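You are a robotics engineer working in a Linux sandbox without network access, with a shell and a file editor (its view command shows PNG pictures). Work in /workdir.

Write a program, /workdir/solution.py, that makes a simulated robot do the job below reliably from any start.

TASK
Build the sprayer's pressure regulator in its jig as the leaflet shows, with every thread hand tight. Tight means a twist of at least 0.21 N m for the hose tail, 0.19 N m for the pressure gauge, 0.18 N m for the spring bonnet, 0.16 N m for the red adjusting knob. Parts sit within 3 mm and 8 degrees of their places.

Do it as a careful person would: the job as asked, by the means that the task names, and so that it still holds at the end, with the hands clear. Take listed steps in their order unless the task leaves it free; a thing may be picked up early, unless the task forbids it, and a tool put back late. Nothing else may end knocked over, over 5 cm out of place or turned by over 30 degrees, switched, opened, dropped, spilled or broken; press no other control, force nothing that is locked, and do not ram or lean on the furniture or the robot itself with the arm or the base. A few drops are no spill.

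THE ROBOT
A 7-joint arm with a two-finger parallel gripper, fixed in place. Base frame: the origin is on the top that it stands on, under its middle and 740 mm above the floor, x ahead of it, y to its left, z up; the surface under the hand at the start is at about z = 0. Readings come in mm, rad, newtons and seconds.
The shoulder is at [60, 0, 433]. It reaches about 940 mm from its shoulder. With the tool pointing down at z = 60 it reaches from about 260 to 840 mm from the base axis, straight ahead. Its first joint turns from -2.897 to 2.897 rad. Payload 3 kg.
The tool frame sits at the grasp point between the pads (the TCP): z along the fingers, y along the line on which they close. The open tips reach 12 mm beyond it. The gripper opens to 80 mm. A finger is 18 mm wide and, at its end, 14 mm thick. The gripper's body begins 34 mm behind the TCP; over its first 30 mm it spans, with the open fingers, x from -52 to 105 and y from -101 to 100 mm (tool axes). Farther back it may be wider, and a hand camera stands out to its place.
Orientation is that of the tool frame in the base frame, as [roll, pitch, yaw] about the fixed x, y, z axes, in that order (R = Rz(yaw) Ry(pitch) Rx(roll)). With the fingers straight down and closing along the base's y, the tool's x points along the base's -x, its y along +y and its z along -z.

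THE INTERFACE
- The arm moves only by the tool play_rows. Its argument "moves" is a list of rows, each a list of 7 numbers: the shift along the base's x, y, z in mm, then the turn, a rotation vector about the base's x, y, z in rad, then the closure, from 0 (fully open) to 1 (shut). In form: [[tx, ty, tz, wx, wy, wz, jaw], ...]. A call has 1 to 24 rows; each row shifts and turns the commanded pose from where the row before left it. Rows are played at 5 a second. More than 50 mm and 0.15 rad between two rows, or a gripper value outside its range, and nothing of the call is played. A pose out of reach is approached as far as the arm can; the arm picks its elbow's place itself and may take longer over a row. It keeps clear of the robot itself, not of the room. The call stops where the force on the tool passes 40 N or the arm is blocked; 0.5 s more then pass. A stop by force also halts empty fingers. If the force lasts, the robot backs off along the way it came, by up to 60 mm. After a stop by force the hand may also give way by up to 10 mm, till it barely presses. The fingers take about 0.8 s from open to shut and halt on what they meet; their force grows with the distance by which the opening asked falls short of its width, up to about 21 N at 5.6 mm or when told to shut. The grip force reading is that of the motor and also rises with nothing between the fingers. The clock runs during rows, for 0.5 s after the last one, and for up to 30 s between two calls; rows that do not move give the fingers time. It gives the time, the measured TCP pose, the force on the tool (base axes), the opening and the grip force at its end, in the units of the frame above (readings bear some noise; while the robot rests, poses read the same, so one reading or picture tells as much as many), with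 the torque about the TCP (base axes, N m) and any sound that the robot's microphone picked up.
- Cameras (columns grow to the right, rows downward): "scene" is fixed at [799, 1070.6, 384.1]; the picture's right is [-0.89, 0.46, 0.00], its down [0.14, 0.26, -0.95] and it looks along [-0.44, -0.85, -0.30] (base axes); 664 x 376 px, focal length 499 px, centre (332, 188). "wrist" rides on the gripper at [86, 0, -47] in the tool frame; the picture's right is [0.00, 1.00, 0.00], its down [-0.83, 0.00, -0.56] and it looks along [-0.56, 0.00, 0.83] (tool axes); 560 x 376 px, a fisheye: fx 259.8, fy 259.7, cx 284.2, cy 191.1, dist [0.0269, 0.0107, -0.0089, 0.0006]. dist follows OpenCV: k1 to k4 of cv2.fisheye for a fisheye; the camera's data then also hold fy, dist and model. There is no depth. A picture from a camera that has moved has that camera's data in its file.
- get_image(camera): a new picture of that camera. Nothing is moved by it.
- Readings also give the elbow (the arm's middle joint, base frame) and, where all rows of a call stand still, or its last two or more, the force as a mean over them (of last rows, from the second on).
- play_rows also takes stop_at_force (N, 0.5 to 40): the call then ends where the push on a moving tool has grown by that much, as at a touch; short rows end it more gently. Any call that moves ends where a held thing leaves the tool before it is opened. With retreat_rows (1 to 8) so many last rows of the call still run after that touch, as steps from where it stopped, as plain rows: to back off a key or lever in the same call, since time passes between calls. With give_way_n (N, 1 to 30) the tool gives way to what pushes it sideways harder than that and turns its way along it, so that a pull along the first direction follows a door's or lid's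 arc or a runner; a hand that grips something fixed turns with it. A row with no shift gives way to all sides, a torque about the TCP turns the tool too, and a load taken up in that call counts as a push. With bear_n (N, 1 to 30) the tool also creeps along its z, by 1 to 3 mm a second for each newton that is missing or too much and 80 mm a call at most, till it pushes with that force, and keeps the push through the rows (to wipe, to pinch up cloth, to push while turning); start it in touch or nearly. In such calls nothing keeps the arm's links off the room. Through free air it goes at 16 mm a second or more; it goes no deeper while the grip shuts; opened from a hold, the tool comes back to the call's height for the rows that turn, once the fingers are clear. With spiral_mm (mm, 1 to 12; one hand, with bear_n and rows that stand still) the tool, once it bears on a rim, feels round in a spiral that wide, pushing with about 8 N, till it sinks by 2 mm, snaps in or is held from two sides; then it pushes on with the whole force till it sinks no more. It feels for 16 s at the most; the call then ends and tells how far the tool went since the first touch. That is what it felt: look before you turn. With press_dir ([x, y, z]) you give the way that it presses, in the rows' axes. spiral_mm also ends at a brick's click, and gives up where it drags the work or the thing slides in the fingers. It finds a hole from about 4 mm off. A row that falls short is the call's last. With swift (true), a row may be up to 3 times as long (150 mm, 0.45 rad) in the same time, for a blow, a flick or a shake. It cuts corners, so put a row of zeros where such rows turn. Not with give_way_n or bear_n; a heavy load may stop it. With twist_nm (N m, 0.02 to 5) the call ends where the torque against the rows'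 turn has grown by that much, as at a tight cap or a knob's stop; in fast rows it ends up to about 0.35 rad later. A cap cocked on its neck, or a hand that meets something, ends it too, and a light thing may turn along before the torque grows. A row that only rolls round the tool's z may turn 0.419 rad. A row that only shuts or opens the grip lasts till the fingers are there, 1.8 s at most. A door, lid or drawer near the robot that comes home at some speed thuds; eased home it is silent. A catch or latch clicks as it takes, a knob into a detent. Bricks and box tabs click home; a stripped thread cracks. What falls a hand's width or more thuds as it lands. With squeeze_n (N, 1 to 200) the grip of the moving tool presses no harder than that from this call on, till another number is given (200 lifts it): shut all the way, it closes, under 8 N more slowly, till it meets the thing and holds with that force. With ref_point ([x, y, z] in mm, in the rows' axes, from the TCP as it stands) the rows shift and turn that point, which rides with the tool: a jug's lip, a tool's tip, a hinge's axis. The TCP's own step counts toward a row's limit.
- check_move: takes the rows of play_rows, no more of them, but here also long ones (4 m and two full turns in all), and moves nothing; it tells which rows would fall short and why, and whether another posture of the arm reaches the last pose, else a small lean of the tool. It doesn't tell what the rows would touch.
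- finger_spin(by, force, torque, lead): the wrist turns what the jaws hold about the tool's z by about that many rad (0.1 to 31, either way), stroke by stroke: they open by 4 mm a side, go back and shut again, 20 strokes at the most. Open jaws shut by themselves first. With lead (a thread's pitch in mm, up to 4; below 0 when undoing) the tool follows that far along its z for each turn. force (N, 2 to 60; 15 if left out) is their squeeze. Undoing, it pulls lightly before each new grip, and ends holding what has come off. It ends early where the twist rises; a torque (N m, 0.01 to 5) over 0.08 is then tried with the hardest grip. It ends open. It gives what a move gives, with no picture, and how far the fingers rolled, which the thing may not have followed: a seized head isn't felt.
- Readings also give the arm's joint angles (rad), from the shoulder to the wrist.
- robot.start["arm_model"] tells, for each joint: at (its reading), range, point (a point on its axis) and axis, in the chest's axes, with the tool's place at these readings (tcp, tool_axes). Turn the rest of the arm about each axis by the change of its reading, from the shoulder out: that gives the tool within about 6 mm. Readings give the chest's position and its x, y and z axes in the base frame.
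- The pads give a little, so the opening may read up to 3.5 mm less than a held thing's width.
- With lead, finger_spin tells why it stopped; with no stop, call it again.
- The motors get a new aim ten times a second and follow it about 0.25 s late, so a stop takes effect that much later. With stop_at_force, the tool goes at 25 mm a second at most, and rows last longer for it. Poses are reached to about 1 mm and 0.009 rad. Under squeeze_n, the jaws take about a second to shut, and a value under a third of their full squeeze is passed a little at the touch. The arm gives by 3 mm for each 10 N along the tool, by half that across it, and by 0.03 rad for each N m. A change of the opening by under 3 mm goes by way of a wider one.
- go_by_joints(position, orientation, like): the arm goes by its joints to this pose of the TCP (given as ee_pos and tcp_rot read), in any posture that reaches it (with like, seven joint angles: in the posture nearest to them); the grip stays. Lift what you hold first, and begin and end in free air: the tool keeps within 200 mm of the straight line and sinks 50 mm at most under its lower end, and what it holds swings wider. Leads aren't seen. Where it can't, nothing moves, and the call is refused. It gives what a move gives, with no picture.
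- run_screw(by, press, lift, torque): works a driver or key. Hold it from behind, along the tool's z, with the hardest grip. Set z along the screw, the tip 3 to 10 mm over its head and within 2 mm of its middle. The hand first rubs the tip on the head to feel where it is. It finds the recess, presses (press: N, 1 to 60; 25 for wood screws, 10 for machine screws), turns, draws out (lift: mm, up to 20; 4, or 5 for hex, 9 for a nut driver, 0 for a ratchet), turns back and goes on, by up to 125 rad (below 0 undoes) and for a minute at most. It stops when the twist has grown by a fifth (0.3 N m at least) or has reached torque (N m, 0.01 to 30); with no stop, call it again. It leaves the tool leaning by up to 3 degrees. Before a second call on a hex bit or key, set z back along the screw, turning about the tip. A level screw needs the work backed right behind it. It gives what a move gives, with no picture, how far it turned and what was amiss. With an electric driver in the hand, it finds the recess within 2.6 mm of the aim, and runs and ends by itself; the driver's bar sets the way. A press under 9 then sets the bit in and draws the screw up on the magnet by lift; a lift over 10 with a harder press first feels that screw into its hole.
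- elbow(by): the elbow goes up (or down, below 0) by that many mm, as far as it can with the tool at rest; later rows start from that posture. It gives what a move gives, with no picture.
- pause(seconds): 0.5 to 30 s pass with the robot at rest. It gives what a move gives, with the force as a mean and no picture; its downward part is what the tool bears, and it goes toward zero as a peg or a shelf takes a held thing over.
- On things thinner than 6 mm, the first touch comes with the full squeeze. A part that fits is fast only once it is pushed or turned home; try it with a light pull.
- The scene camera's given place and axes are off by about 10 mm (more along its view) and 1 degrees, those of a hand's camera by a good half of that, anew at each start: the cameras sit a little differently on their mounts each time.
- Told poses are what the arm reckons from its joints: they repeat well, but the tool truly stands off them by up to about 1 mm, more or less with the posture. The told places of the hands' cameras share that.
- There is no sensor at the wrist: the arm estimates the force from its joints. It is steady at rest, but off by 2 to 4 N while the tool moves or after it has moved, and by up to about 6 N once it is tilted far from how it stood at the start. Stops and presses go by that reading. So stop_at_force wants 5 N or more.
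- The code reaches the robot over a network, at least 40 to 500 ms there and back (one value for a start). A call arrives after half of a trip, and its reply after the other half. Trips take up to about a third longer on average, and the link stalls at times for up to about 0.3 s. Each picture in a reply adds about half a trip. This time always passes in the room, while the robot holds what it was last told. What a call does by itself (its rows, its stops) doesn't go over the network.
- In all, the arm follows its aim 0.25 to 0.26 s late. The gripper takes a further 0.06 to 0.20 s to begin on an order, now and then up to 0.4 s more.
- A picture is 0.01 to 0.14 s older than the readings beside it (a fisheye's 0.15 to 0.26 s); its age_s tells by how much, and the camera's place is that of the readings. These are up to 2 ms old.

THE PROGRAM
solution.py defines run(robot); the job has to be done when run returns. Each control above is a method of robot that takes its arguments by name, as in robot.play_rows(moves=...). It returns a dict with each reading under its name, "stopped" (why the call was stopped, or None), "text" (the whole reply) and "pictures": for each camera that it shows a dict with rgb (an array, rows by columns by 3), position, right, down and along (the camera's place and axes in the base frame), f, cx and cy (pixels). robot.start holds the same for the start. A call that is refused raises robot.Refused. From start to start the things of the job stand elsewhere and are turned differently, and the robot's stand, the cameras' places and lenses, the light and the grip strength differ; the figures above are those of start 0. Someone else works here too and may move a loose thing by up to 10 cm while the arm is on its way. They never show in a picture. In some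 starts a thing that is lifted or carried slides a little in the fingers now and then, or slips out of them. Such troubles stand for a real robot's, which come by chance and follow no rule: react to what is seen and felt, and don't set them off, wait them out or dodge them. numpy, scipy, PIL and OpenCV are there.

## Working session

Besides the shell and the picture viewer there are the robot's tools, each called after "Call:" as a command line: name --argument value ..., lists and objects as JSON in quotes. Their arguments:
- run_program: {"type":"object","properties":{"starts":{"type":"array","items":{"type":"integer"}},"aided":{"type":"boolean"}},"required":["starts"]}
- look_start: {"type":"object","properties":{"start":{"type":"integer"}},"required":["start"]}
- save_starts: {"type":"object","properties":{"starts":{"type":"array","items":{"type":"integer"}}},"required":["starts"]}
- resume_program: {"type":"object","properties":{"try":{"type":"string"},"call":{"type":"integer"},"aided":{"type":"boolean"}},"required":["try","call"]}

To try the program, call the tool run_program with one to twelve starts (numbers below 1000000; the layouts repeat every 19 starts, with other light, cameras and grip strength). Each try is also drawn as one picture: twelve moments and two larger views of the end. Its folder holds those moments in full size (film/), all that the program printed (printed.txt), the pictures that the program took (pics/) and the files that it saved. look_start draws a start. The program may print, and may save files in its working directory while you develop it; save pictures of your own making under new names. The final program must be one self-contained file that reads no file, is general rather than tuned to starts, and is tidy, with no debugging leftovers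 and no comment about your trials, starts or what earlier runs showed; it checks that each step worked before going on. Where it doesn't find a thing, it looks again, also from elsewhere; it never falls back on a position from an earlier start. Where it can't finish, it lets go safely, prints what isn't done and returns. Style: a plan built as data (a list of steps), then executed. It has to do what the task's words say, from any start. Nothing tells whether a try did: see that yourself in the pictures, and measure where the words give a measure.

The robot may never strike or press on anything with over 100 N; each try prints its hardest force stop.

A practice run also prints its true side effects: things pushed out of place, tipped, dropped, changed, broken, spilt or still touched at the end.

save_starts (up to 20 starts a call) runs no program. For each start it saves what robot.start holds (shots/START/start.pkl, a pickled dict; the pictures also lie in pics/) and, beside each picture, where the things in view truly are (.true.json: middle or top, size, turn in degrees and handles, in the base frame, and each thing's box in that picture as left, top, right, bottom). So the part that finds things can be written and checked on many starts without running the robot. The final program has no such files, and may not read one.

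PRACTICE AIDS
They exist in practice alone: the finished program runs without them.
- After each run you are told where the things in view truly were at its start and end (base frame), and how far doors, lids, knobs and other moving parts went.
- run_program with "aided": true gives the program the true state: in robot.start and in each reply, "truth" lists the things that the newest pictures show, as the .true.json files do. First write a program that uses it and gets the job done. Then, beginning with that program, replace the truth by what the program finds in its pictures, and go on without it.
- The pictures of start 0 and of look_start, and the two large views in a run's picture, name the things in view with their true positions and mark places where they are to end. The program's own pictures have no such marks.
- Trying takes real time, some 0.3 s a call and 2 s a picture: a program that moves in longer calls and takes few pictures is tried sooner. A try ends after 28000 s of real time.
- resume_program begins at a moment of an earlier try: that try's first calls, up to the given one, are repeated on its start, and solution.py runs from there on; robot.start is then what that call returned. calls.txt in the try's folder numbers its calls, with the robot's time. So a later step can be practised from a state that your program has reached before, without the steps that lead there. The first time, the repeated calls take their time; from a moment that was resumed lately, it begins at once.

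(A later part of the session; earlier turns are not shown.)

```bash
cd /workdir; ls; ls dev runs; wc -l dev/p*.py; cat dev/mk.sh dev/mkd.sh dev/sh.sh dev/par.sh
```

```text
dev
m0.png
m1.png
m2.png
m3.png
mont.py
pics
runs
shots
solution.py
start0
tab.py
dev:
ba.py
base.py
c1.py
c2.py
c3.py
cal.pkl
cam.py
col.pkl
data.py
dbg.py
e1.py
e2.py
e3.py
e4.py
e5.py
e6.py
f1.txt
f2.txt
fitp.py
fp.pkl
gt.pkl
k1.py
kin.py
lay.py
layouts.pkl
ld.py
m1.py
m2.py
m3.py
m4.py
meas.py
mk.sh
mkd.sh
off.pkl
p0_col.py
p0_data.py
p0_head.py
p0_plan.py
p1_geom.py
p2_vision.py
p3_bench.py
p3_find.py
p4_arm.py
p4_plan.py
p5_job.py
par.sh
q.py
sh.sh
sol.py
t1.py
t2.py
t3.py
t4.py
t5.py
t6.py
t7.py
t8.py

runs:
002_start1
003_start5
004_start5
006_start5
007_start19
007_start20
007_start29
007_start32
007_start35
007_start36
008_start6
009_start40
009_start41
009_start42
009_start44
009_start45
009_start46
009_start47
009_start49
009_start50
009_start52
009_start53
009_start56
010_start20
010_start29
010_start32
010_start35
010_start42
010_start45
   14 dev/p0_col.py
   72 dev/p0_data.py
   18 dev/p0_head.py
   33 dev/p0_plan.py
  192 dev/p1_geom.py
  257 dev/p2_vision.py
   97 dev/p3_bench.py
   83 dev/p3_find.py
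  105 dev/p4_arm.py
  224 dev/p4_plan.py
  325 dev/p5_job.py
 1420 total
cd /workdir/dev; cat p0_head.py p0_plan.py p0_data.py p0_col.py p1_geom.py p2_vision.py p3_bench.py p3_find.py p4_arm.py p4_plan.py p5_job.py > sol.py
cd /workdir/dev; sh mk.sh; cat sol.py dbg.py $1 > ../solution.py
# compact log
grep -v "changed by as much" $1/printed.txt | awk '/ rate /{r=$0; next} {if(r!=""){print r; r=""} print}' | sed -E 's/(pressure|green outlet|hose|steel seat|white valve|blue valve|red adjusting) //; s/spring (button|bonnet)/\1/; s/ +/ /g; s/\[ /[/g; s/ t=[0-9]+//; s/(\.[0-9]{2})[0-9]+/\1/g; s/ \[[0-9]s\]//; s/true tilt/T/' | cut -c1-200
sh mk.sh; export OMP_NUM_THREADS=1 OPENBLAS_NUM_THREADS=1; python $1 0 > f1.txt 2>&1 & python $1 1 > f2.txt 2>&1; wait; cat f1.txt f2.txt
```

```bash
cd /workdir/dev; cat p0_head.py p0_plan.py p0_data.py p0_col.py p1_geom.py
```

```text
"""Builds the sprayer's pressure regulator in its jig, in the order of the leaflet.

The wrist camera surveys the bench and calibrates itself. Every part is found by
fitting its turned outline to the pictures, taken with a grip that clears its
neighbours, set upright if it has fallen, put in its place, tightened and checked.
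Lengths are in mm and angles in rad.
"""
from contextlib import suppress
from dataclasses import dataclass, field, replace
from functools import lru_cache, partial
from itertools import combinations, product

import cv2
import numpy as np
from scipy import ndimage
from scipy.optimize import least_squares
from scipy.spatial.transform import Rotation as Rot

GAUGE, STRAINER, TAIL = "pressure gauge", "green outlet strainer", "hose tail"
RING, POPPET, SPRING = "steel seat ring", "white valve poppet", "blue valve spring"
BUTTON, BONNET, KNOB = "spring button", "spring bonnet", "red adjusting knob"

# The body's ports in the board's frame.
OUTLET, CHAMBER, GAUGE_PORT = (-62, -10), (0, -10), (62, -10)


@dataclass(frozen=True)
class Step:
    part: str
    port: tuple
    rests: float  # the height of the part's foot once it is set in
    early: float = 0  # how much higher it may be let go
    into: str = ""  # the part that guides it, if not the port
    tight: float = 0  # the height of its foot once it is screwed home
    twist: float = 0  # the least twist asked for, in N m


PLAN = [
    Step(GAUGE, GAUGE_PORT, rests=48, tight=43, twist=0.19),
    Step(STRAINER, OUTLET, rests=42, early=6),
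    Step(TAIL, OUTLET, rests=53, tight=48, twist=0.21),
    Step(RING, CHAMBER, rests=44, early=16.5),
    Step(POPPET, CHAMBER, rests=49, early=4),
    Step(SPRING, CHAMBER, rests=65, early=4, into=POPPET),
    Step(BUTTON, CHAMBER, rests=88, early=3, into=SPRING),
    Step(BONNET, CHAMBER, rests=58, tight=52, twist=0.18),
    Step(KNOB, CHAMBER, rests=115, into=BONNET, tight=105, twist=0.16),
]
THREAD_PITCH = 1.5
TWIST_RESERVE = 0.1

# The parts as turned outlines: (radius, height, material of the stretch that ends there).
OUTLINES = {
    BONNET: [(0, 10, ""), (11, 10, "bore"), (11, 0, "bore"), (19, 0, "steel"), (19, 12, "steel"),
             (14.5, 12, "steel"), (14.5, 64, "steel"), (12.6, 66, "steel"), (5.2, 66, "steel"),
             (5.2, 52, "bore"), (0, 52, "bore")],
    GAUGE: [(0, 0, ""), (6, 0, "brass"), (6, 12, "brass"), (7.5, 12, "brass"), (7.5, 19.5, "brass"),
            (20, 19.5, "black"), (20, 35.3, "black"), (21, 35.3, "steel"), (21, 39.3, "steel"),
            (19.5, 39.3, "white"), (0, 39.3, "white")],
    KNOB: [(0, 0, ""), (4.8, 0, "steel"), (4.8, 21, "steel"), (17.2, 21, "red"), (17.2, 35, "red"),
           (15.5, 37, "red"), (0, 37, "red")],
    TAIL: [(0, 15, ""), (10.3, 15, "brass bore"), (10.3, 0, "brass bore"), (15.3, 0, "brass"),
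           (15.3, 18.8, "brass"), (6, 23, "brass"), (5.2, 48, "brass"), (3.5, 48, "brass"),
           (3.5, 40, "brass bore"), (0, 40, "brass bore")],
    SPRING: [(5.5, 29.3, ""), (5.5, 0, "blue"), (8.6, 0, "blue"), (8.6, 29.3, "blue"), (5.5, 29.3, "blue")],
    STRAINER: [(0, 0, ""), (5.6, 0, "mesh"), (5.6, 16, "mesh"), (8.8, 16, "green"), (8.8, 23, "green"),
               (4.6, 23, "green"), (0, 23, "black")],
    POPPET: [(0, 0, ""), (3.4, 0, "white"), (3.4, 6, "white"), (9.8, 7.6, "white"), (9.8, 15.7, "white"),
             (4.8, 15.7, "white"), (4.8, 28.7, "white"), (3.6, 30, "white"), (0, 30, "white")],
    RING: [(4, 6, ""), (4, 0, "bore"), (8.8, 0, "steel"), (9.8, 1, "steel"), (9.8, 12, "steel"),
           (5.2, 12, "steel"), (4, 10.8, "steel"), (4, 6, "bore")],
    BUTTON: [(0, 0, ""), (4.5, 0, "dark"), (4.5, 7, "dark"), (9.3, 7, "dark"), (9.3, 14.8, "dark"),
             (8.2, 16, "dark"), (0, 16, "dark")],
}

# Where each part can be held, the best place first: (from height, to height, width, best height of the TCP).
GRIP_BANDS = {
    BONNET: [(14, 64, 29, 52)],
    GAUGE: [(20, 39, 42, 32)],
    KNOB: [(21, 36, 35, 31)],
    TAIL: [(0, 19, 31, 20), (25, 48, 12, 42)],
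    SPRING: [(0, 29, 17.5, 27)],
    STRAINER: [(16, 23, 18, 26)],
    POPPET: [(17, 29, 9.8, 30), (8, 16, 20, 20)],
    RING: [(0, 12, 20, 18)],
    BUTTON: [(7, 16, 19, 18)],
}
# The tilt from which a part with a wide foot rights itself.
SELF_RIGHTING = {BONNET: 0.3, TAIL: 0.4, RING: 0.6}

# The fixed things in the board's frame.
PORTS = {
    OUTLET: [(10.2, 42, ""), (10.2, 58, "brass"), (6.2, 58, "brass"), (6.2, 42, "brass bore")],
    CHAMBER: [(16.5, 42, ""), (16.5, 52, "brass"), (14, 52, "brass"), (14, 64, "brass"), (10.1, 64, "brass"),
              (10.1, 42, "brass bore")],
    GAUGE_PORT: [(10.5, 42, ""), (10.5, 51, "brass"), (6.6, 51, "brass"), (6.6, 42, "brass bore")],
}
BOARD = ((-320, -150, -20), (320, 150, 14))
JIG = ((-89, -39, 0), (89, 21, 27))
LETTERING = ((-72, -146, 0), (72, -120, 15))
BODY = [((-76, -26, 0), (76, 6, 42)), ((-11, 0, 0), (11, 31, 42))]
HOLDERS = [((x - r, y - r, 0), (x + r, y + r, top)) for x, y, r, top in
           [(-215, 60, 10, 24), (-215, -10, 10, 25), (-215, -80, 8, 24), (-150, -10, 6, 25), (150, 55, 10, 25),
            (222, -5, 9, 32)]]

# The robot: its stand in the base frame, its hand in the tool frame.
SHOULDER = np.array([60, 0, 433])
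STAND = [((-210, -138, 68), (152, 213, 100)), ((-90, -85, 0), (135, 85, 330)), ((-200, 135, 0), (-110, 225, 900))]
HAND = [((-24, -103, -105), (24, 103, -34)), ((-53, -19, -85), (-24, 19, -34)), ((24, -7, -95), (70, 7, -60)),
        ((68, -19, -85), (115, 19, -39))]
WRIST = [((-47, -92, -140), (47, 47, -90)), ((-48, -48, -260), (48, 48, -140))]
CAMERA_MOUNT = np.array([86, 0, -48.6])
FINGER = [(9.5, 0, 14.5, -10, 12), (10.5, 6, 21, -20, -10), (11, 8, 28, -34, -20)]  # half depth, y from, to, z from, to
PAD_FRONT, PAD_TIP, PAD_THICKNESS = 9.0, 9.3, 9.4

# How far a guessed pose may be off: spreads of the three shifts and the three turns.
STANDING = (3, 3, 0.3, 1e-4, 1e-4, 1e-4)
FALLEN = (3, 3, 2, 0.25, 0.25, 0.25)
SEATED = (1.5, 1.5, 3, 0.06, 0.06, 1e-4)
# The ratings from which a sighting is worth a closer look, and from which it is believed.
LIKELY, SURE = 0.33, 0.45
HOVER = 45

# Each material's colour against the board's, as mean and spread of redness, brightness and blueness.
COLOURS = {
    "black": ((0.3, -0.42, -0.05), (0.2, 0.17, 0.18)),
    "blue": ((-0.65, -0.27, 1.1), (0.35, 0.18, 0.3)),
    "bore": ((0.47, -0.33, -0.05), (0.14, 0.3, 0.19)),
    "brass": ((0.87, -0.2, -1.5), (0.22, 0.18, 0.38)),
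    "brass bore": ((1.04, -0.45, -1.4), (0.3, 0.28, 0.48)),
    "dark": ((0.43, -0.3, -0.08), (0.17, 0.2, 0.17)),
    "green": ((-1.1, -0.05, -0.92), (0.38, 0.14, 0.26)),
    "mesh": ((-0.35, -0.24, -0.42), (0.33, 0.13, 0.22)),
    "red": ((1.88, -0.32, -0.17), (0.25, 0.17, 0.17)),
    "steel": ((0.34, -0.07, -0.05), (0.16, 0.19, 0.16)),
    "white": ((0.42, 0.17, -0.02), (0.1, 0.14, 0.13)),
}

# ---------------------------------------------------------------- geometry

UP = np.array([0.0, 0.0, 1.0])
TOOL_DOWN = np.diag([-1.0, 1.0, -1.0])


def rotm(rotvec):
    return Rot.from_rotvec(rotvec).as_matrix()


def unit(v):
    return v / (np.linalg.norm(v, axis=-1, keepdims=True) + 1e-12)


def heading(angle):
    return np.stack([np.cos(angle), np.sin(angle), np.zeros_like(angle)], -1)


def bearing(v):
    return np.arctan2(v[1], v[0])


def angle_between(a, b):
    return float(np.arccos(np.clip(a @ b, -1, 1)))


def grid(xs, ys, zs):
    return np.stack(np.meshgrid(xs, ys, zs, indexing="ij"), -1).reshape(-1, 3).astype(float)


def box_skin(low, high, pitch):
    points = grid(*(np.linspace(a, b, int(np.ceil((b - a) / pitch)) + 1) for a, b in zip(low, high)))
    return points[((points == low) | (points == high)).any(1)]


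def box_distance(points, low, high):
    beyond = np.array([np.maximum(a - points[..., i], points[..., i] - b) for i, (a, b) in enumerate(zip(low, high))])
    return np.sqrt((np.maximum(beyond, 0) ** 2).sum(0)) + np.minimum(beyond.max(0), 0)


class Pose:
    """A rigid transform; calling it maps local points to the outer frame."""

    def __init__(self, pos=(0, 0, 0), rot=np.eye(3)):
        self.pos, self.rot = np.array(pos, float), np.array(rot, float)

    def __call__(self, points):
        return np.asarray(points) @ self.rot.T + self.pos

    def __matmul__(self, other):
        return Pose(self(other.pos), self.rot @ other.rot)

    def local(self, points):
        return (points - self.pos) @ self.rot

    def inverse(self):
        return Pose(-self.pos @ self.rot, self.rot.T)

    def moved(self, shift):
        return Pose(self.pos + shift, self.rot)

    def turned(self, rotvec, about):
        rot = rotm(rotvec)
        return Pose(about + rot @ (self.pos - about), rot @ self.rot)

    def step_to(self, other):
        """The shift and the rotation vector that lead to another pose."""
        return np.r_[other.pos - self.pos, Rot.from_matrix(other.rot @ self.rot.T).as_rotvec()]

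    @property
    def axis(self):
        return self.rot[:, 2]

    @property
    def tilt(self):
        return angle_between(self.axis, UP)


class Shape:
    """A turned solid. Its outline lists (radius, height, material) from the foot's middle to the top's."""

    CELL = 0.25

    def __init__(self, outline):
        self.corners = np.array([corner[:2] for corner in outline], float)
        self.materials = np.array([corner[2] for corner in outline[1:]])
        self.radius, self.height = self.corners.max(0)
        self.middle = UP * self.height / 2
        self.reach = np.hypot(self.radius, self.height / 2)
        self.normals = unit(np.diff(self.corners, axis=0))[:, ::-1] * [1, -1]
        self.map_distances()
        self.sample_skin(np.clip(self.reach / 9, 1.6, 3.2))

    def map_distances(self):
        """Tabulates the signed distance to the solid over radius and height."""
        section = np.r_[self.corners, self.corners[::-1] * [-1, 1]].astype(np.float32)
        self.field = np.array([[-cv2.pointPolygonTest(section, (r, h), True)
                                for h in np.arange(0, self.height + 2 * self.CELL, self.CELL)]
                               for r in np.arange(0, self.radius + 2 * self.CELL, self.CELL)])

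    def sample_skin(self, pitch):
        """Spreads points over the surface and along its circular edges."""
        def circle(radius):
            return heading(np.linspace(0, 2 * np.pi, max(6, int(2 * np.pi * radius / pitch)), endpoint=False))

        skin, rims = [], []
        for face, (a, b) in enumerate(zip(self.corners, self.corners[1:])):
            length, normal = np.linalg.norm(b - a), self.normals[face]
            count = int(np.ceil(length / pitch))
            for r, h in a + np.outer((np.arange(count) + 0.5) / count, b - a):
                ring = circle(r)
                skin += [(r * out + h * UP, normal[0] * out + normal[1] * UP,
                          2 * np.pi * r * length / count / len(ring), face) for out in ring]
            if face:
                rims += [(a[0] * out + a[1] * UP, out, face) for out in circle(a[0])]
        self.skin, self.skin_normal, self.skin_area, self.skin_face = map(np.array, zip(*skin))
        self.rim, self.rim_out, self.rim_face = map(np.array, zip(*rims))
        self.pitch = pitch

    def laid(self, spot, tilt, yaw):
        """The pose in which it touches the spot's level with its middle over the spot."""
        rot = rotm(yaw * UP) @ rotm([0, tilt, 0])
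        return Pose(spot - np.r_[(rot @ self.middle)[:2], (self.rim @ rot[2]).min()], rot)

    def distance(self, points):
        r, h = np.hypot(points[..., 0], points[..., 1]), points[..., 2]
        near_r, near_h = np.minimum(r, self.radius), np.clip(h, 0, self.height)
        inner = self.field[(near_r / self.CELL + 0.5).astype(int), (near_h / self.CELL + 0.5).astype(int)]
        outer = np.hypot(r - near_r, h - near_h)
        return np.where(outer > 0, np.hypot(outer, np.maximum(inner, 0)), inner)

    def in_sight(self, points, eye):
        steps = np.geomspace(1, 2 * self.reach, 16)[:, None, None]
        return self.distance(points + steps * unit(eye - points)).min(0) > -0.3

    def seen_skin(self, eye):
        """The surface points that an eye sees, with their apparent areas and materials."""
        area = self.skin_area * (self.skin_normal * unit(eye - self.skin)).sum(1)
        seen = np.flatnonzero(area > 0)
        seen = seen[self.in_sight(self.skin[seen], eye)]
        return self.skin[seen], area[seen], self.materials[self.skin_face[seen]]

    def seen_edges(self, eye):
        """Points on the contours and creases that an eye sees, with their tangents and weights."""
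        sight = eye - self.rim
        sight = np.c_[(sight * self.rim_out).sum(1), sight[:, 2]]
        below, above = ((self.normals[self.rim_face + k] * sight).sum(1) > 0 for k in (-1, 0))
        strong = (below != above) | (self.materials[self.rim_face - 1] != self.materials[self.rim_face])
        points, tangents = [self.rim], [np.cross(UP, self.rim_out)]
        weights = [(below | above) * np.where(strong, 1, 0.3)]
        for a, b, normal in zip(self.corners, self.corners[1:], self.normals):
            if normal[0] < 0.1:
                continue
            cosine = (normal @ a - normal[1] * eye[2]) / (normal[0] * np.hypot(*eye[:2]) + 1e-9)
            if abs(cosine) >= 1:
                continue
            count = int(np.ceil(np.linalg.norm(b - a) / self.pitch))
            for out in heading(np.arctan2(eye[1], eye[0]) + np.arccos(cosine) * np.array([1, -1])):
                points.append((a + np.outer((np.arange(count) + 0.5) / count, b - a)) @ [out, UP])
                tangents.append(np.tile(unit(b - a) @ [out, UP], (count, 1)))
                weights.append(np.ones(count))
        points, tangents, weights = map(np.concatenate, (points, tangents, weights))
        seen = (weights > 0) & self.in_sight(points, eye)
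        return points[seen], tangents[seen], weights[seen]


def bounds(points, margin):
    columns = np.ascontiguousarray(points.reshape(-1, 3).T)
    return columns.min(1) - margin, columns.max(1) + margin


def solids_distance(points, solids, within):
    """How far each point is from the (shape, pose) solids, exact up to the given distance."""
    nearest = np.full(points.shape[:-1], 999.0)
    for shape, pose in solids:
        offset = points - pose(shape.middle)
        near = np.einsum("...i,...i", offset, offset) < (shape.reach + within) ** 2
        if near.any():
            nearest[near] = np.minimum(nearest[near], shape.distance(pose.local(points[near])))
    return nearest


def finger_boxes(opening):
    """Both fingers as boxes in the tool frame, the two tips first."""
    half = opening / 2
    boxes = []
    for depth, inner, outer, back, front in FINGER:
        boxes.append(((-depth, half + inner, back), (depth, half + outer, front)))
        boxes.append(((-depth, -half - outer, back), (depth, -half - inner, front)))
    return boxes
```

```bash
cd /workdir/dev; cat p2_vision.py
```

```text
# ---------------------------------------------------------------- vision

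def sample(image, pixels):
    """Bilinear values of a one-channel image at (column, row) positions."""
    return ndimage.map_coordinates(image, [pixels[..., 1], pixels[..., 0]], order=1)


class Mount:
    """How the wrist camera truly sits, against the pose that is told for it."""

    def __init__(self):
        self.error, self.bias = Pose(), np.zeros(3)


class View:
    """One picture and the camera that took it."""

    def __init__(self, picture, mount, tool=None, opening=80):
        self.rgb, self.mount, self.tool, self.opening = picture["rgb"], mount, tool, opening
        axes = np.array([picture["right"], picture["down"], picture["along"]]).T
        self.told = Pose(picture["position"], Rot.from_matrix(axes).as_matrix())
        self.focal = np.array([picture["f"], picture.get("fy", picture["f"])])
        self.centre = np.array([picture["cx"], picture["cy"]])
        self.lens = [*picture["dist"][::-1], 1] if picture.get("model") == "fisheye" else None
        self.log = np.log(self.rgb.astype(np.float32) + 10)
        self.usable = self.find_usable()
        self.colour = self.backdrop = None
        self.odds_cache = {}

    @property
    def pose(self):
        return self.told.moved(self.mount.bias) @ self.mount.error

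    def project(self, points):
        local = self.pose.local(points)
        across = np.hypot(local[..., 0], local[..., 1]) + 1e-9
        angle = np.minimum(np.arctan2(across, local[..., 2]), 1.5)
        radius = angle * np.polyval(self.lens, angle ** 2) if self.lens else np.tan(angle)
        return local[..., :2] * (radius / across)[..., None] * self.focal + self.centre

    def rays(self, pixels):
        plane = (pixels - self.centre) / self.focal
        radius = np.linalg.norm(plane, axis=-1, keepdims=True) + 1e-9
        angle = np.arctan(radius)
        for _ in range(5 if self.lens else 0):
            angle = radius / np.polyval(self.lens, angle ** 2)
        return np.concatenate([plane / radius * np.sin(angle), np.cos(angle)], -1) @ self.pose.rot.T

    def shows(self, point):
        return sample(self.usable, self.project(point[None]))[0] > 0.5

    def pixels(self):
        return np.moveaxis(np.indices(self.rgb.shape[:2])[::-1], 0, -1)

    def silhouette(self, clouds, margin):
        """The pixels covered by convex solids that are given as point clouds."""
        mask = np.zeros(self.rgb.shape[:2], np.uint8)
        for cloud in clouds:
            cv2.fillConvexPoly(mask, cv2.convexHull(self.project(cloud).round().astype(np.int32)), 1)
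        return cv2.dilate(mask, np.ones((2 * margin + 1,) * 2, np.uint8)) > 0

    def find_usable(self):
        """1 where the picture shows the room, 0 on the hand and the lens's rim."""
        if self.tool is None:
            return np.ones(self.rgb.shape[:2], np.float32)
        hand = [self.tool(box_skin(*box, 30)) for box in finger_boxes(self.opening)]
        palm = [self.tool(box_skin((-24, y, -60), (24, y + 26, -34), 30)) for y in range(-104, 104, 26)]
        inside = np.linalg.norm((self.pixels() - self.centre) / self.focal, axis=-1) < 1.06
        return (inside & ~self.silhouette(hand + palm, 1)).astype(np.float32)

    def learn_backdrop(self, bench):
        """Measures colours against the board's, and how common each is on the surface behind it."""
        surfaces = bench.surfaces(self.pose.pos, self.rays(self.pixels()))
        self.usable = self.find_usable() * (surfaces > 0)
        colour = self.log - self.log[..., 1:2] * [1, 0, 1]
        board = (surfaces == 1) & (self.usable > 0)
        if board.sum() > 3000:
            bench.board_colour = np.median(colour[board], axis=0)
        self.colour = np.arcsinh((colour - bench.board_colour) / [0.3, 2, 0.3]).astype(np.float32)
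        cell = np.clip((self.colour / 0.08 + 40).round().astype(int), 0, 79) @ [6400, 80, 1]
        density = np.zeros(cell.shape, np.float32)
        for surface in range(1, surfaces.max() + 1):
            region = (surfaces == surface) & (self.usable > 0)
            counts = np.bincount(cell[region], minlength=80 ** 3).reshape(80, 80, 80).astype(np.float32)
            table = ndimage.gaussian_filter(counts, 0.8).ravel() / (region.sum() + 500) / 0.08 ** 3
            density = np.maximum(density, table[cell] * ndimage.binary_dilation(region, iterations=3))
        self.backdrop, self.odds_cache = density + 0.002, {}

    def odds(self, material):
        """Per pixel, the log odds that it shows this material and not the backdrop."""
        if material not in self.odds_cache:
            mean, spread = np.array(COLOURS[material], np.float32)
            density = np.exp(-0.5 * (((self.colour - mean) / spread) ** 2).sum(-1)) / (15.75 * spread.prod())
            self.odds_cache[material] = np.minimum(np.log(0.1 + 0.9 * density / self.backdrop), 3) * self.usable
        return self.odds_cache[material]


def match_features(views):
    """Pairs of views with the pixels at which both show the same spots."""
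    sift, found, pairs = cv2.SIFT_create(contrastThreshold=0.015, enable_precise_upscale=True), [], []
    for view in views:
        mask = cv2.erode(view.usable.astype(np.uint8), np.ones((41, 41), np.uint8))
        spots, marks = sift.detectAndCompute(cv2.cvtColor(view.rgb, cv2.COLOR_RGB2GRAY), mask)
        if len(spots) > 5:
            found.append((view, np.array([spot.pt for spot in spots]), marks))
    for (one, spots_one, marks_one), (two, spots_two, marks_two) in combinations(found, 2):
        good = [m for m, rival in cv2.BFMatcher().knnMatch(marks_one, marks_two, k=2)
                if m.distance < 0.7 * rival.distance]
        if len(good) > 5 and np.linalg.norm(one.told.pos - two.told.pos) > 30:
            a, b = spots_one[[m.queryIdx for m in good]], spots_two[[m.trainIdx for m in good]]
            near = np.abs(ray_gap(one, two, a, b)) < 15
            pairs.append((one, two, a[near], b[near]))
    return pairs


def ray_gap(one, two, a, b):
    """By how many pixels the rays of matched spots miss each other."""
    base, ray_a, ray_b = unit(one.pose.pos - two.pose.pos), one.rays(a), two.rays(b)
    normal_a, normal_b = np.cross(base, ray_a), np.cross(base, ray_b)
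    return one.focal[0] * (normal_a * ray_b).sum(1) / np.sqrt((normal_a ** 2 + normal_b ** 2).sum(1))


def find_pad_edges(views):
    """The pads' tips and backs in the picture, as (pixel, tool axis, coordinate on that axis)."""
    view, edges = views[-1], []
    grey = ndimage.gaussian_filter(np.median([v.rgb.mean(2) for v in views], axis=0), 0.6)
    across, along = np.arange(-4, 4, 0.1), np.linspace(-2.5, 2.5, 6)
    for side in (-1, 1):
        back = side * (view.opening / 2 + PAD_THICKNESS)
        for spot, axis, way in (((PAD_FRONT, back - 5 * side, PAD_TIP), 2, 1), ((PAD_FRONT, back, 0), 1, side)):
            line = spot + np.outer(across * way, np.eye(3)[axis])
            patch = view.project(view.tool(line[:, None] + np.outer(along, np.eye(3)[3 - axis])))
            rise = ndimage.gaussian_filter1d(sample(grey, patch).mean(1), 2.5, order=1)
            edges.append((view.project(view.tool(line[rise.argmax()])), axis, spot[axis]))
    return edges


def calibrate(views, mount):
    """Fits the camera's mount to the views and to the pads; returns the matched spots in space."""
    mount.bias = np.mean([view.tool(CAMERA_MOUNT) - view.told.pos for view in views], axis=0)
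    pairs, last = match_features(views), views[-1]
    if sum(len(pair[2]) for pair in pairs) < 60:
        raise Trouble("the pictures share too little to calibrate the camera")

    def misses(x, pad_edges):
        mount.error = Pose(x[:3], rotm(x[3:] / 200))
        eye, off = last.tool.local(last.pose.pos), []
        for pixel, axis, value in pad_edges:
            ray = last.rays(pixel) @ last.tool.rot
            off.append((eye + ray * (PAD_FRONT - eye[0]) / ray[0])[axis] - value)
        return np.concatenate([ray_gap(*pair) for pair in pairs] + [np.repeat(off, 150) * 0.4])

    x = least_squares(misses, np.zeros(6), args=([],), loss="soft_l1", f_scale=0.3).x
    misses(x, [])
    misses(least_squares(misses, x, args=(find_pad_edges(views),), loss="cauchy", f_scale=0.5).x, [])
    spots = []
    for one, two, a, b in pairs:
        ray_a, ray_b = one.rays(a), two.rays(b)
        normal = np.cross(ray_a, ray_b)
        spread = (normal ** 2).sum(1) + 1e-12
        depth = (np.cross(two.pose.pos - one.pose.pos, ray_b) * normal).sum(1) / spread
        spots.append((one.pose.pos + ray_a * depth[:, None])[(spread > 0.03) & (np.abs(ray_gap(one, two, a, b)) < 1)])
    return np.concatenate(spots)


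def spot_board(views):
    """The green board with its brass body and the leaflet behind it, roughly, and how well it matches."""
    cell = 6
    ticks = np.arange(-1080, 1081, cell)
    ground = grid(ticks, ticks, [0]).reshape(len(ticks), -1, 3)
    maps, seen = np.zeros((3, *ground.shape[:2]), np.float32), np.zeros(ground.shape[:2], np.float32)
    for view in views:
        red, green, blue = np.moveaxis(view.log, -1, 0)
        cues = [(np.tanh((green - red - 0.02) / 0.08), 14),
                (np.clip(np.minimum(green - blue - 0.4, green - red + 0.7) / 0.3, 0, 1), 40),
                (np.tanh((blue - np.median(blue)) / 0.5), 60)]
        for layer, (cue, height) in zip(maps, cues):
            layer += sample(cue * view.usable, view.project(ground + height * UP))
        seen += sample(view.usable, view.project(ground + 14 * UP))
    maps /= np.maximum(seen, 1)
    span = np.arange(-396, 397, cell)
    around, best = grid(span, span, [5]).reshape(len(span), -1, 3), (-np.inf, None)
    for yaw in np.radians(np.arange(0, 360, 3)):
        local = around @ rotm(yaw * UP)
        edge, body = box_distance(local, *BOARD), np.minimum(*(box_distance(local, *box) for box in BODY))
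        behind = (np.abs(local[..., 0]) < 180) & (np.abs(np.abs(local[..., 1]) - 230) < 40)
        pairs = [((edge < 0) & (body > 25), (edge > 0) & (edge < 35)), (body < 0, (body > 8) & (body < 30)),
                 (behind & (local[..., 1] > 0), behind & (local[..., 1] < 0))]
        score = sum(weight * cv2.matchTemplate(layer, (yes / yes.sum() - no / no.sum()).astype(np.float32),
                                               cv2.TM_CCORR)
                    for layer, (yes, no), weight in zip(maps, pairs, (1, 1, 0.3)))
        if score.max() > best[0]:
            i, j = np.unravel_index(score.argmax(), score.shape)
            best = score.max(), Pose(ground[i + len(span) // 2, j + len(span) // 2], rotm(yaw * UP))
    return best


def fit_edges(model, pose, views, slack, blur=(2.5, 1.5, 1.0, 0.8), hidden=None):
    """Moves a model until its edges lie on the pictures' edges; returns the pose and the match, 0 to 1.

    slack: how far it may be off, as six spreads (shift, turn) or as rows of such motions.
    """
    freedom = np.diag(slack) if np.ndim(slack) == 1 else np.array(slack)
    amount, match = np.zeros(len(freedom)), 0.0
    steps = np.arange(-6, 6.1, 0.5)
    for sigma in blur:
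        pivot, rows = pose(model.middle), []
        for view in views:
            points, tangents, weights = model.seen_edges(pose.local(view.pose.pos))
            points, tangents = pose(points), tangents @ pose.rot.T
            if hidden:
                weights = weights * ~hidden(points, view.pose.pos)
            pixels = view.project(points)
            along = view.project(points + 0.1 * tangents) - pixels
            normal = unit(along)[:, ::-1] * [1, -1]
            line = pixels[:, None] + steps[:, None] * max(1, sigma / 2) * normal[:, None]
            levels = np.stack([sample(view.log[..., c], line) for c in range(3)], -1)
            change = np.gradient(np.exp(levels), axis=1) / np.exp(levels).mean(1, keepdims=True)
            grey = change.mean(-1)
            strength = grey ** 2 + 4 * ((change - grey[..., None]) ** 2).sum(-1)
            weights = weights * (sample(view.usable, line[:, 6:-6]).min(1) > 0.5)
            weights = weights * np.minimum(np.linalg.norm(along, axis=1) / 0.1, 2)
            pull = np.stack([((view.project(points + 0.1 * e) - pixels) * normal).sum(1) / 0.1 for e in np.eye(3)], 1)
            rows.append((np.c_[pull, np.cross(points - pivot, pull)] @ freedom.T, strength, weights))
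        slope, strength, weights = map(np.concatenate, zip(*rows))
        strength /= strength.max(1, keepdims=True) + 0.025 ** 2
        offsets, step = steps * max(1, sigma / 2), np.zeros(len(freedom))
        for _ in range(12):
            votes = strength * np.exp(-0.5 * ((offsets - (slope @ step)[:, None]) / sigma) ** 2)
            total = votes.sum(1)
            trust = weights * total / (total + 1)
            target = votes @ offsets / (total + 1e-9)
            step = np.linalg.solve((slope.T * trust) @ slope + 4 * np.eye(len(step)),
                                   slope.T @ (trust * target) - 4 * amount)
        amount += step
        motion = step @ freedom
        pose = pose.turned(motion[3:], pivot).moved(motion[:3])
        match = weights @ votes.max(1) / (weights.sum() + 25)
    return pose, match


def colour_match(shape, pose, views, shifts=np.zeros((1, 3)), hidden=None):
    """For each shift of the pose: the evidence (log odds times area) and the area that it rests on."""
    evidence, area = np.zeros(len(shifts)), np.full(len(shifts), 1e-6)
    for view in views:
        points, areas, materials = shape.seen_skin(pose.local(view.pose.pos))
        points = pose(points)
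        if hidden:
            areas = areas * ~hidden(points, view.pose.pos)
        pixels = view.project(points + shifts[:, None])
        for material in set(materials):
            chosen = materials == material
            evidence += sample(view.odds(material), pixels[:, chosen]) @ areas[chosen]
        area += sample(view.usable, pixels[len(shifts) // 2]) @ areas
    return evidence, area
```

```bash
cd /workdir/dev; cat p3_bench.py p3_find.py p4_arm.py
```

```text
# ---------------------------------------------------------------- the bench

class Trouble(Exception):
    """A step did not work."""


class Lost(Trouble):
    """A part is not to be found."""


@dataclass(order=True)
class Sighting:
    rating: float
    pose: Pose = field(compare=False)


class Bench:
    """What is known of the work place: the board, the leaflet and where each part is."""

    def __init__(self, board):
        self.board, self.board_colour = board, np.zeros(3)
        self.leaflet = np.array([165.0, 0.0, 0.55])
        self.middle = np.array([*CHAMBER, 60.0])
        self.shapes = {name: Shape(outline) for name, outline in OUTLINES.items()}
        self.ports = [(Shape(outline), Pose((*place, 0))) for place, outline in PORTS.items()]
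        self.parts, self.fitted = {}, []

    def seen_edges(self, eye):
        """The edges of the body's three ports, in the board's frame."""
        edges = [(pose, *shape.seen_edges(pose.local(eye))) for shape, pose in self.ports]
        return map(np.concatenate, zip(*((pose(points), tangents, weights)
                                         for pose, points, tangents, weights in edges)))

    def measure_board(self, views):
        """Sets the board's pose exactly from the ports; returns how well they match."""
        slack = [10, 10, 1, 1e-4, 1e-4, 0.1]
        fits = [fit_edges(self, self.board.moved(shift), views, slack, (4, 2.5, 1.5, 1.0, 0.8))
                for shift in grid((-5, 0, 5), (-5, 0, 5), [0])]
        self.board, match = max(fits, key=lambda fit: fit[1])
        return match

    def measure_leaflet(self, spots):
        """Fits the leaflet's plane, y = a + b x + c z in the board's frame."""
        x, y, z = self.board.local(spots).T
        on = (np.abs(y - 178 - 0.57 * z) < 35) & (z > 8) & (z < 270)
        if on.sum() >= 12:
            terms = np.c_[np.ones(on.sum()), x[on], z[on]]
            self.leaflet = least_squares(lambda k: terms @ k - y[on], self.leaflet, loss="soft_l1").x

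    def leaflet_distance(self, local):
        a, b, c = self.leaflet
        return (a + b * local[..., 0] + c * local[..., 2] - local[..., 1]) / np.hypot(1, c)

    def floor(self, points):
        """The height of the table, the board, the jig or the body under the points."""
        flat = self.board.local(points)[..., :2]
        tops = [high[2] * (box_distance(flat, low[:2], high[:2]) < 0) for low, high in (BOARD, JIG, *BODY)]
        return self.board.pos[2] + np.max(tops, axis=0)

    def surfaces(self, eye, rays):
        """What each ray meets: 0 nothing of use, 1 board, 2 table, 3 leaflet, 4 jig, 5 lettering."""
        def crosses(box, height, frame=self.board):
            return box_distance(hit(height, frame)[..., :2], box[0][:2], box[1][:2]) < 0

        def hit(height, frame=self.board):
            return frame.local(eye + rays * ((height - eye[2]) / np.minimum(rays[..., 2:], -1e-3)))

        in_stand = [crosses(STAND[0], height, Pose()) & (eye[2] > height) for height in (68, 100)]
        return np.select([in_stand[0] | in_stand[1] | (rays[..., 2] > -0.05),
                          crosses(JIG, 14) | crosses(JIG, 27) | crosses(BODY[0], 45) | crosses(BODY[0], 64)
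                          | crosses(BODY[1], 35), crosses(LETTERING, 14), crosses(BOARD, 14),
                          self.leaflet_distance(hit(0)) < 0], [0, 4, 5, 1, 3], 2)

    def distance(self, points, without=(), within=25):
        """How far each point is from everything on the bench, exact up to the given distance."""
        local = self.board.local(points)
        nearest = np.minimum(local[..., 2], self.leaflet_distance(local))
        for cloud, boxes in ((local, [BOARD, JIG, *BODY, *HOLDERS]), (points, STAND)):
            low, high = bounds(cloud, within)
            for box in boxes:
                if (low < box[1]).all() and (high > box[0]).all():
                    nearest = np.minimum(nearest, box_distance(cloud, *box))
        nearest = np.minimum(nearest, solids_distance(local, self.ports, within))
        return np.minimum(nearest, self.part_distance(points, without, within))

    def part_distance(self, points, without, within=25):
        solids = [(self.shapes[name], pose) for name, pose in self.parts.items() if name not in without]
        return solids_distance(points, solids, within)

    def screen(self, name):
        """A test for the points of this part that other things hide from an eye."""
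        def hidden(points, eye):
            steps = np.geomspace(3, 70, 10)[:, None, None]
            return self.distance(points + steps * unit(eye - points), [name], 0).min(0) < 0
        return hidden


    def centre(self, name):
        return self.parts[name](self.shapes[name].middle)

    def loose(self):
        return [name for name in self.parts if name not in self.fitted]

    def seat(self, step):
        """Where the foot of the step's part is to be set."""
        seat = self.board([*step.port, step.rests])
        if step.into:
            seat[:2] = self.parts[step.into](UP * self.shapes[step.into].height)[:2]
        return seat

    def likely_places(self, name, views, count):
        """The places on the table and on the board where the views agree best on the part's colours."""
        shape, cell = self.shapes[name], 3
        xs, ys = np.arange(-480, 480, cell), np.arange(-360, 230, cell)
        flat = grid(xs, ys, [0]).reshape(len(xs), -1, 3)
        ground = np.stack([self.board(flat)] * 2)
        ground[1, ..., 2] = np.maximum(self.floor(ground[0]), BOARD[1][2])
        ground[..., 2] += 0.55 * shape.height
        others = [pose(self.shapes[other].rim) for other, pose in self.parts.items() if other != name]
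        total, seen = np.zeros((2, *ground.shape[:3]))
        for view in views:
            free, pixels = ~view.silhouette(others, 1), view.project(ground)
            odds = np.max([view.odds(material) for material in set(shape.materials)], axis=0)
            weight = 1 / (0.5 + ((ground - view.pose.pos) ** 2).sum(-1) / 250 ** 2)
            total += weight * sample(odds * free, pixels)
            seen += weight * sample(view.usable * free, pixels)
        blur = 0.45 * shape.radius / cell
        total, seen = (ndimage.gaussian_filter(layer, (0, blur, blur)) for layer in (total, seen))
        edge = box_distance(flat[..., :2], BOARD[0][:2], BOARD[1][:2])
        score = np.where(np.stack([edge > -5, edge < 8]) & (seen > 0.2), (total - 0.6) / (seen + 0.3), -9)
        peaks = (score == ndimage.maximum_filter(score, int(2.4 * shape.reach / cell))) & (score > -9)
        return ground[peaks][np.argsort(-score[peaks])[:count]]

    def rate(self, name, pose, views, slack):
        """Fits a part's pose to the views; returns how convincing that is, and the pose."""
        shape, hidden = self.shapes[name], self.screen(name)
        pose, match = fit_edges(shape, pose, views, slack, hidden=hidden)
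        evidence, area = colour_match(shape, pose, views, hidden=hidden)
        gap = 0 if slack is SEATED else self.distance(pose(shape.rim), [name]).min()
        return Sighting(match + 0.12 * evidence[0] / (area[0] + 80) - 0.04 * max(0, abs(gap) - 1.5), pose)

    def identify(self, name, place, views, tries=8):
        """Tries the part standing and fallen about a place; returns the best sighting."""
        shape = self.shapes[name]
        views = sorted(views, key=lambda view: np.linalg.norm(view.pose.pos - place) + 999 * (not view.shows(place)))
        ticks = np.linspace(-0.55, 0.55, 7) * shape.reach
        views, shifts, standing, fallen = views[:5], grid(ticks, ticks, [0]), [], []
        for level in set(self.floor(place + 1.5 * shifts)):
            for tilt, yaw in [(0, 0), (np.pi, 0), *product((1.0, 1.55, 1.95), np.arange(12) * np.pi / 6)]:
                pose = shape.laid([*place[:2], level], tilt, yaw)
                sunk = -self.distance(pose(shape.rim[::3]) + shifts[:, None], [name]).min(1)
                evidence, area = colour_match(shape, pose, views, shifts)
                evidence -= 0.3 * area * np.maximum(sunk - 2, 0)
                (fallen if 0 < tilt < 3 else standing).append((evidence.max(), pose.moved(shifts[evidence.argmax()])))
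        fallen.sort(key=lambda guess: -guess[0])
        best = max(self.rate(name, pose, views, FALLEN) for _, pose in fallen[:tries])
        mirrored = best.pose.turned(np.pi * best.pose.rot[:, 1], best.pose(shape.middle))
        sightings = [self.rate(name, pose, views, FALLEN) for pose in (best.pose, mirrored)]
        sightings += [self.rate(name, pose, views, STANDING) for _, pose in standing]
        return max(sightings, key=lambda s: s.rating + 0.04 * (s.pose.tilt < 0.01) + 0.02 * (s.pose.tilt > 3.13))

    def search(self, names, views, count=4):
        """The best sightings of parts that look alike, each at a place of its own."""
        places = [place for name in names for place in self.likely_places(name, views, count)]
        options = [[self.identify(name, place, views) for place in places] for name in names]
        apart = [choice for choice in product(*options)
                 if all(np.linalg.norm(a.pose(6 * UP) - b.pose(6 * UP)) > 15 for a, b in combinations(choice, 2))]
        return dict(zip(names, max(apart, key=lambda choice: sum(s.rating for s in choice), default=())))

    def follow_neighbours(self, name, views):
        """Finds those loose parts about this one again that the views no longer show in their places."""
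        for other in self.loose():
            centre = self.centre(other)
            showing = [view for view in views if view.shows(centre)]
            if other != name and showing and np.linalg.norm(centre - self.centre(name)) < 230:
                if self.rate(other, self.parts[other], showing, STANDING).rating < LIKELY:
                    found = self.search([other], views, 2).get(other)
                    if found and found.rating > SURE + 0.1:
                        self.parts[other] = found.pose


# ---------------------------------------------------------------- the arm

class Kinematics:
    """The arm's geometry, used to choose postures and to foresee the way of a joint move."""

    def __init__(self, start):
        model, chest = start["arm_model"], np.array(start["chest position"])
        self.at = np.array(model["at"])
        self.low, self.high = np.array(model["range"]).T
        self.points, self.axes = np.array(model["point"]) + chest, np.array(model["axis"])
        self.tool = Pose(model["tcp"] + chest, Rot.from_matrix(np.array(model["tool_axes"]).T).as_matrix())

    def forward(self, joints):
        """The tool's pose, and the joints' points and axes."""
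        rot, shift, points, axes = np.eye(3), np.zeros(3), [], []
        for point, axis, turn in zip(self.points, self.axes, rotm(self.axes * (joints - self.at)[:, None])):
            points.append(rot @ point + shift)
            axes.append(rot @ axis)
            rot = rot @ turn
            shift = points[-1] - rot @ point
        return Pose(shift, rot) @ self.tool, np.array(points), np.array(axes)

    def solve(self, tool, seed, ease=0.0):
        """Joint angles for a pose, near the seed and eased toward an upright elbow, or None."""
        joints = np.array(seed, float)
        for i in range(45):
            now, points, axes = self.forward(joints)
            miss, settling = now.step_to(tool) / [400, 400, 400, 1, 1, 1], ease and i < 25
            if not settling and np.abs(miss).max() < 1e-3:
                return joints
            jacobian = np.r_[np.cross(axes, now.pos - points).T / 400, axes.T]
            inverse = jacobian.T @ np.linalg.inv(jacobian @ jacobian.T + 1e-3 * np.eye(6))
            step = inverse @ miss
            if settling:
                pull = 4 * (np.clip(joints, self.low + 0.3, self.high - 0.3) - joints) - joints * [0, 0, 2, 0, 0.5, 0, 0]
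                step += ease * (pull - inverse @ jacobian @ pull)
            joints = np.clip(joints + step / max(1, 2.5 * np.abs(step).max()), self.low + 0.05, self.high - 0.05)
        return None

    def posture(self, tool):
        """An easy posture for a pose, or None."""
        swing = bearing(tool.pos - SHOULDER)
        roll = (swing - bearing(tool.rot[:, 1]) + 1.75 * np.pi) % (2 * np.pi) - 1.25 * np.pi
        return self.solve(tool, [swing, 0.4, 0, 2.2, 0, 0.5, roll], ease=0.3)

    def raised(self, joints, height):
        """A posture like this one with the tool higher up."""
        higher = self.solve(self.forward(joints)[0].moved(height * UP), joints)
        return joints - np.eye(7)[1] * height / 450 if higher is None else higher


class Arm:
    """Moves the robot and keeps its latest readings."""

    def __init__(self, robot):
        self.robot, self.closure = robot, 0.0
        self.read(robot.start)

    def read(self, reply):
        self.pose = Pose(reply["ee_pos"], Rot.from_euler("xyz", reply["tcp_rot"]).as_matrix())
        self.joints, self.width = np.array(reply["joint angles"]), reply["width"]
        self.stopped, self.text = reply.get("stopped"), reply.get("text", "")

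    def play(self, steps, **options):
        rows = [[*map(float, step), self.closure] for step in steps]
        for first in range(0, len(rows), 24):
            self.read(self.robot.play_rows(moves=rows[first:first + 24], **options))
            if self.stopped:
                return

    def rest(self, rows=1, **options):
        self.play(np.zeros((rows, 6)), **options)

    def open_to(self, opening):
        self.closure = float(np.clip(1 - opening / 80, 0, 1))
        self.rest(3)

    def line(self, goal, pace, **options):
        """Goes straight to a pose, by at most the pace in each row."""
        step = self.pose.step_to(goal)
        count = int(np.ceil(max(np.linalg.norm(step[:3]) / pace, np.linalg.norm(step[3:]) / 0.1, 1)))
        self.play([step / count] * count, **options)

    def settle(self, goal):
        """Takes out what a move has left of its error."""
        for _ in range(3):
            if np.linalg.norm(self.pose.step_to(goal) * [1, 1, 1, 30, 30, 30]) < 0.4:
                return
            self.line(goal, 10)
            if self.stopped:
                return

    def swing(self, goal, joints):
        orientation = Rot.from_matrix(goal.rot).as_euler("xyz")
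        self.read(self.robot.go_by_joints(position=goal.pos.tolist(), orientation=orientation.tolist(),
                                          like=joints.tolist()))

    def spin(self, angle, torque):
        """Turns what is between the fingers; tells whether the twist rose to the torque."""
        lead = float(np.sign(angle)) * THREAD_PITCH
        self.read(self.robot.finger_spin(by=float(angle), force=20, torque=float(torque), lead=lead))
        self.closure = float(np.clip(1 - self.width / 80, 0, 1))
        return "rose to the torque" in self.text
```

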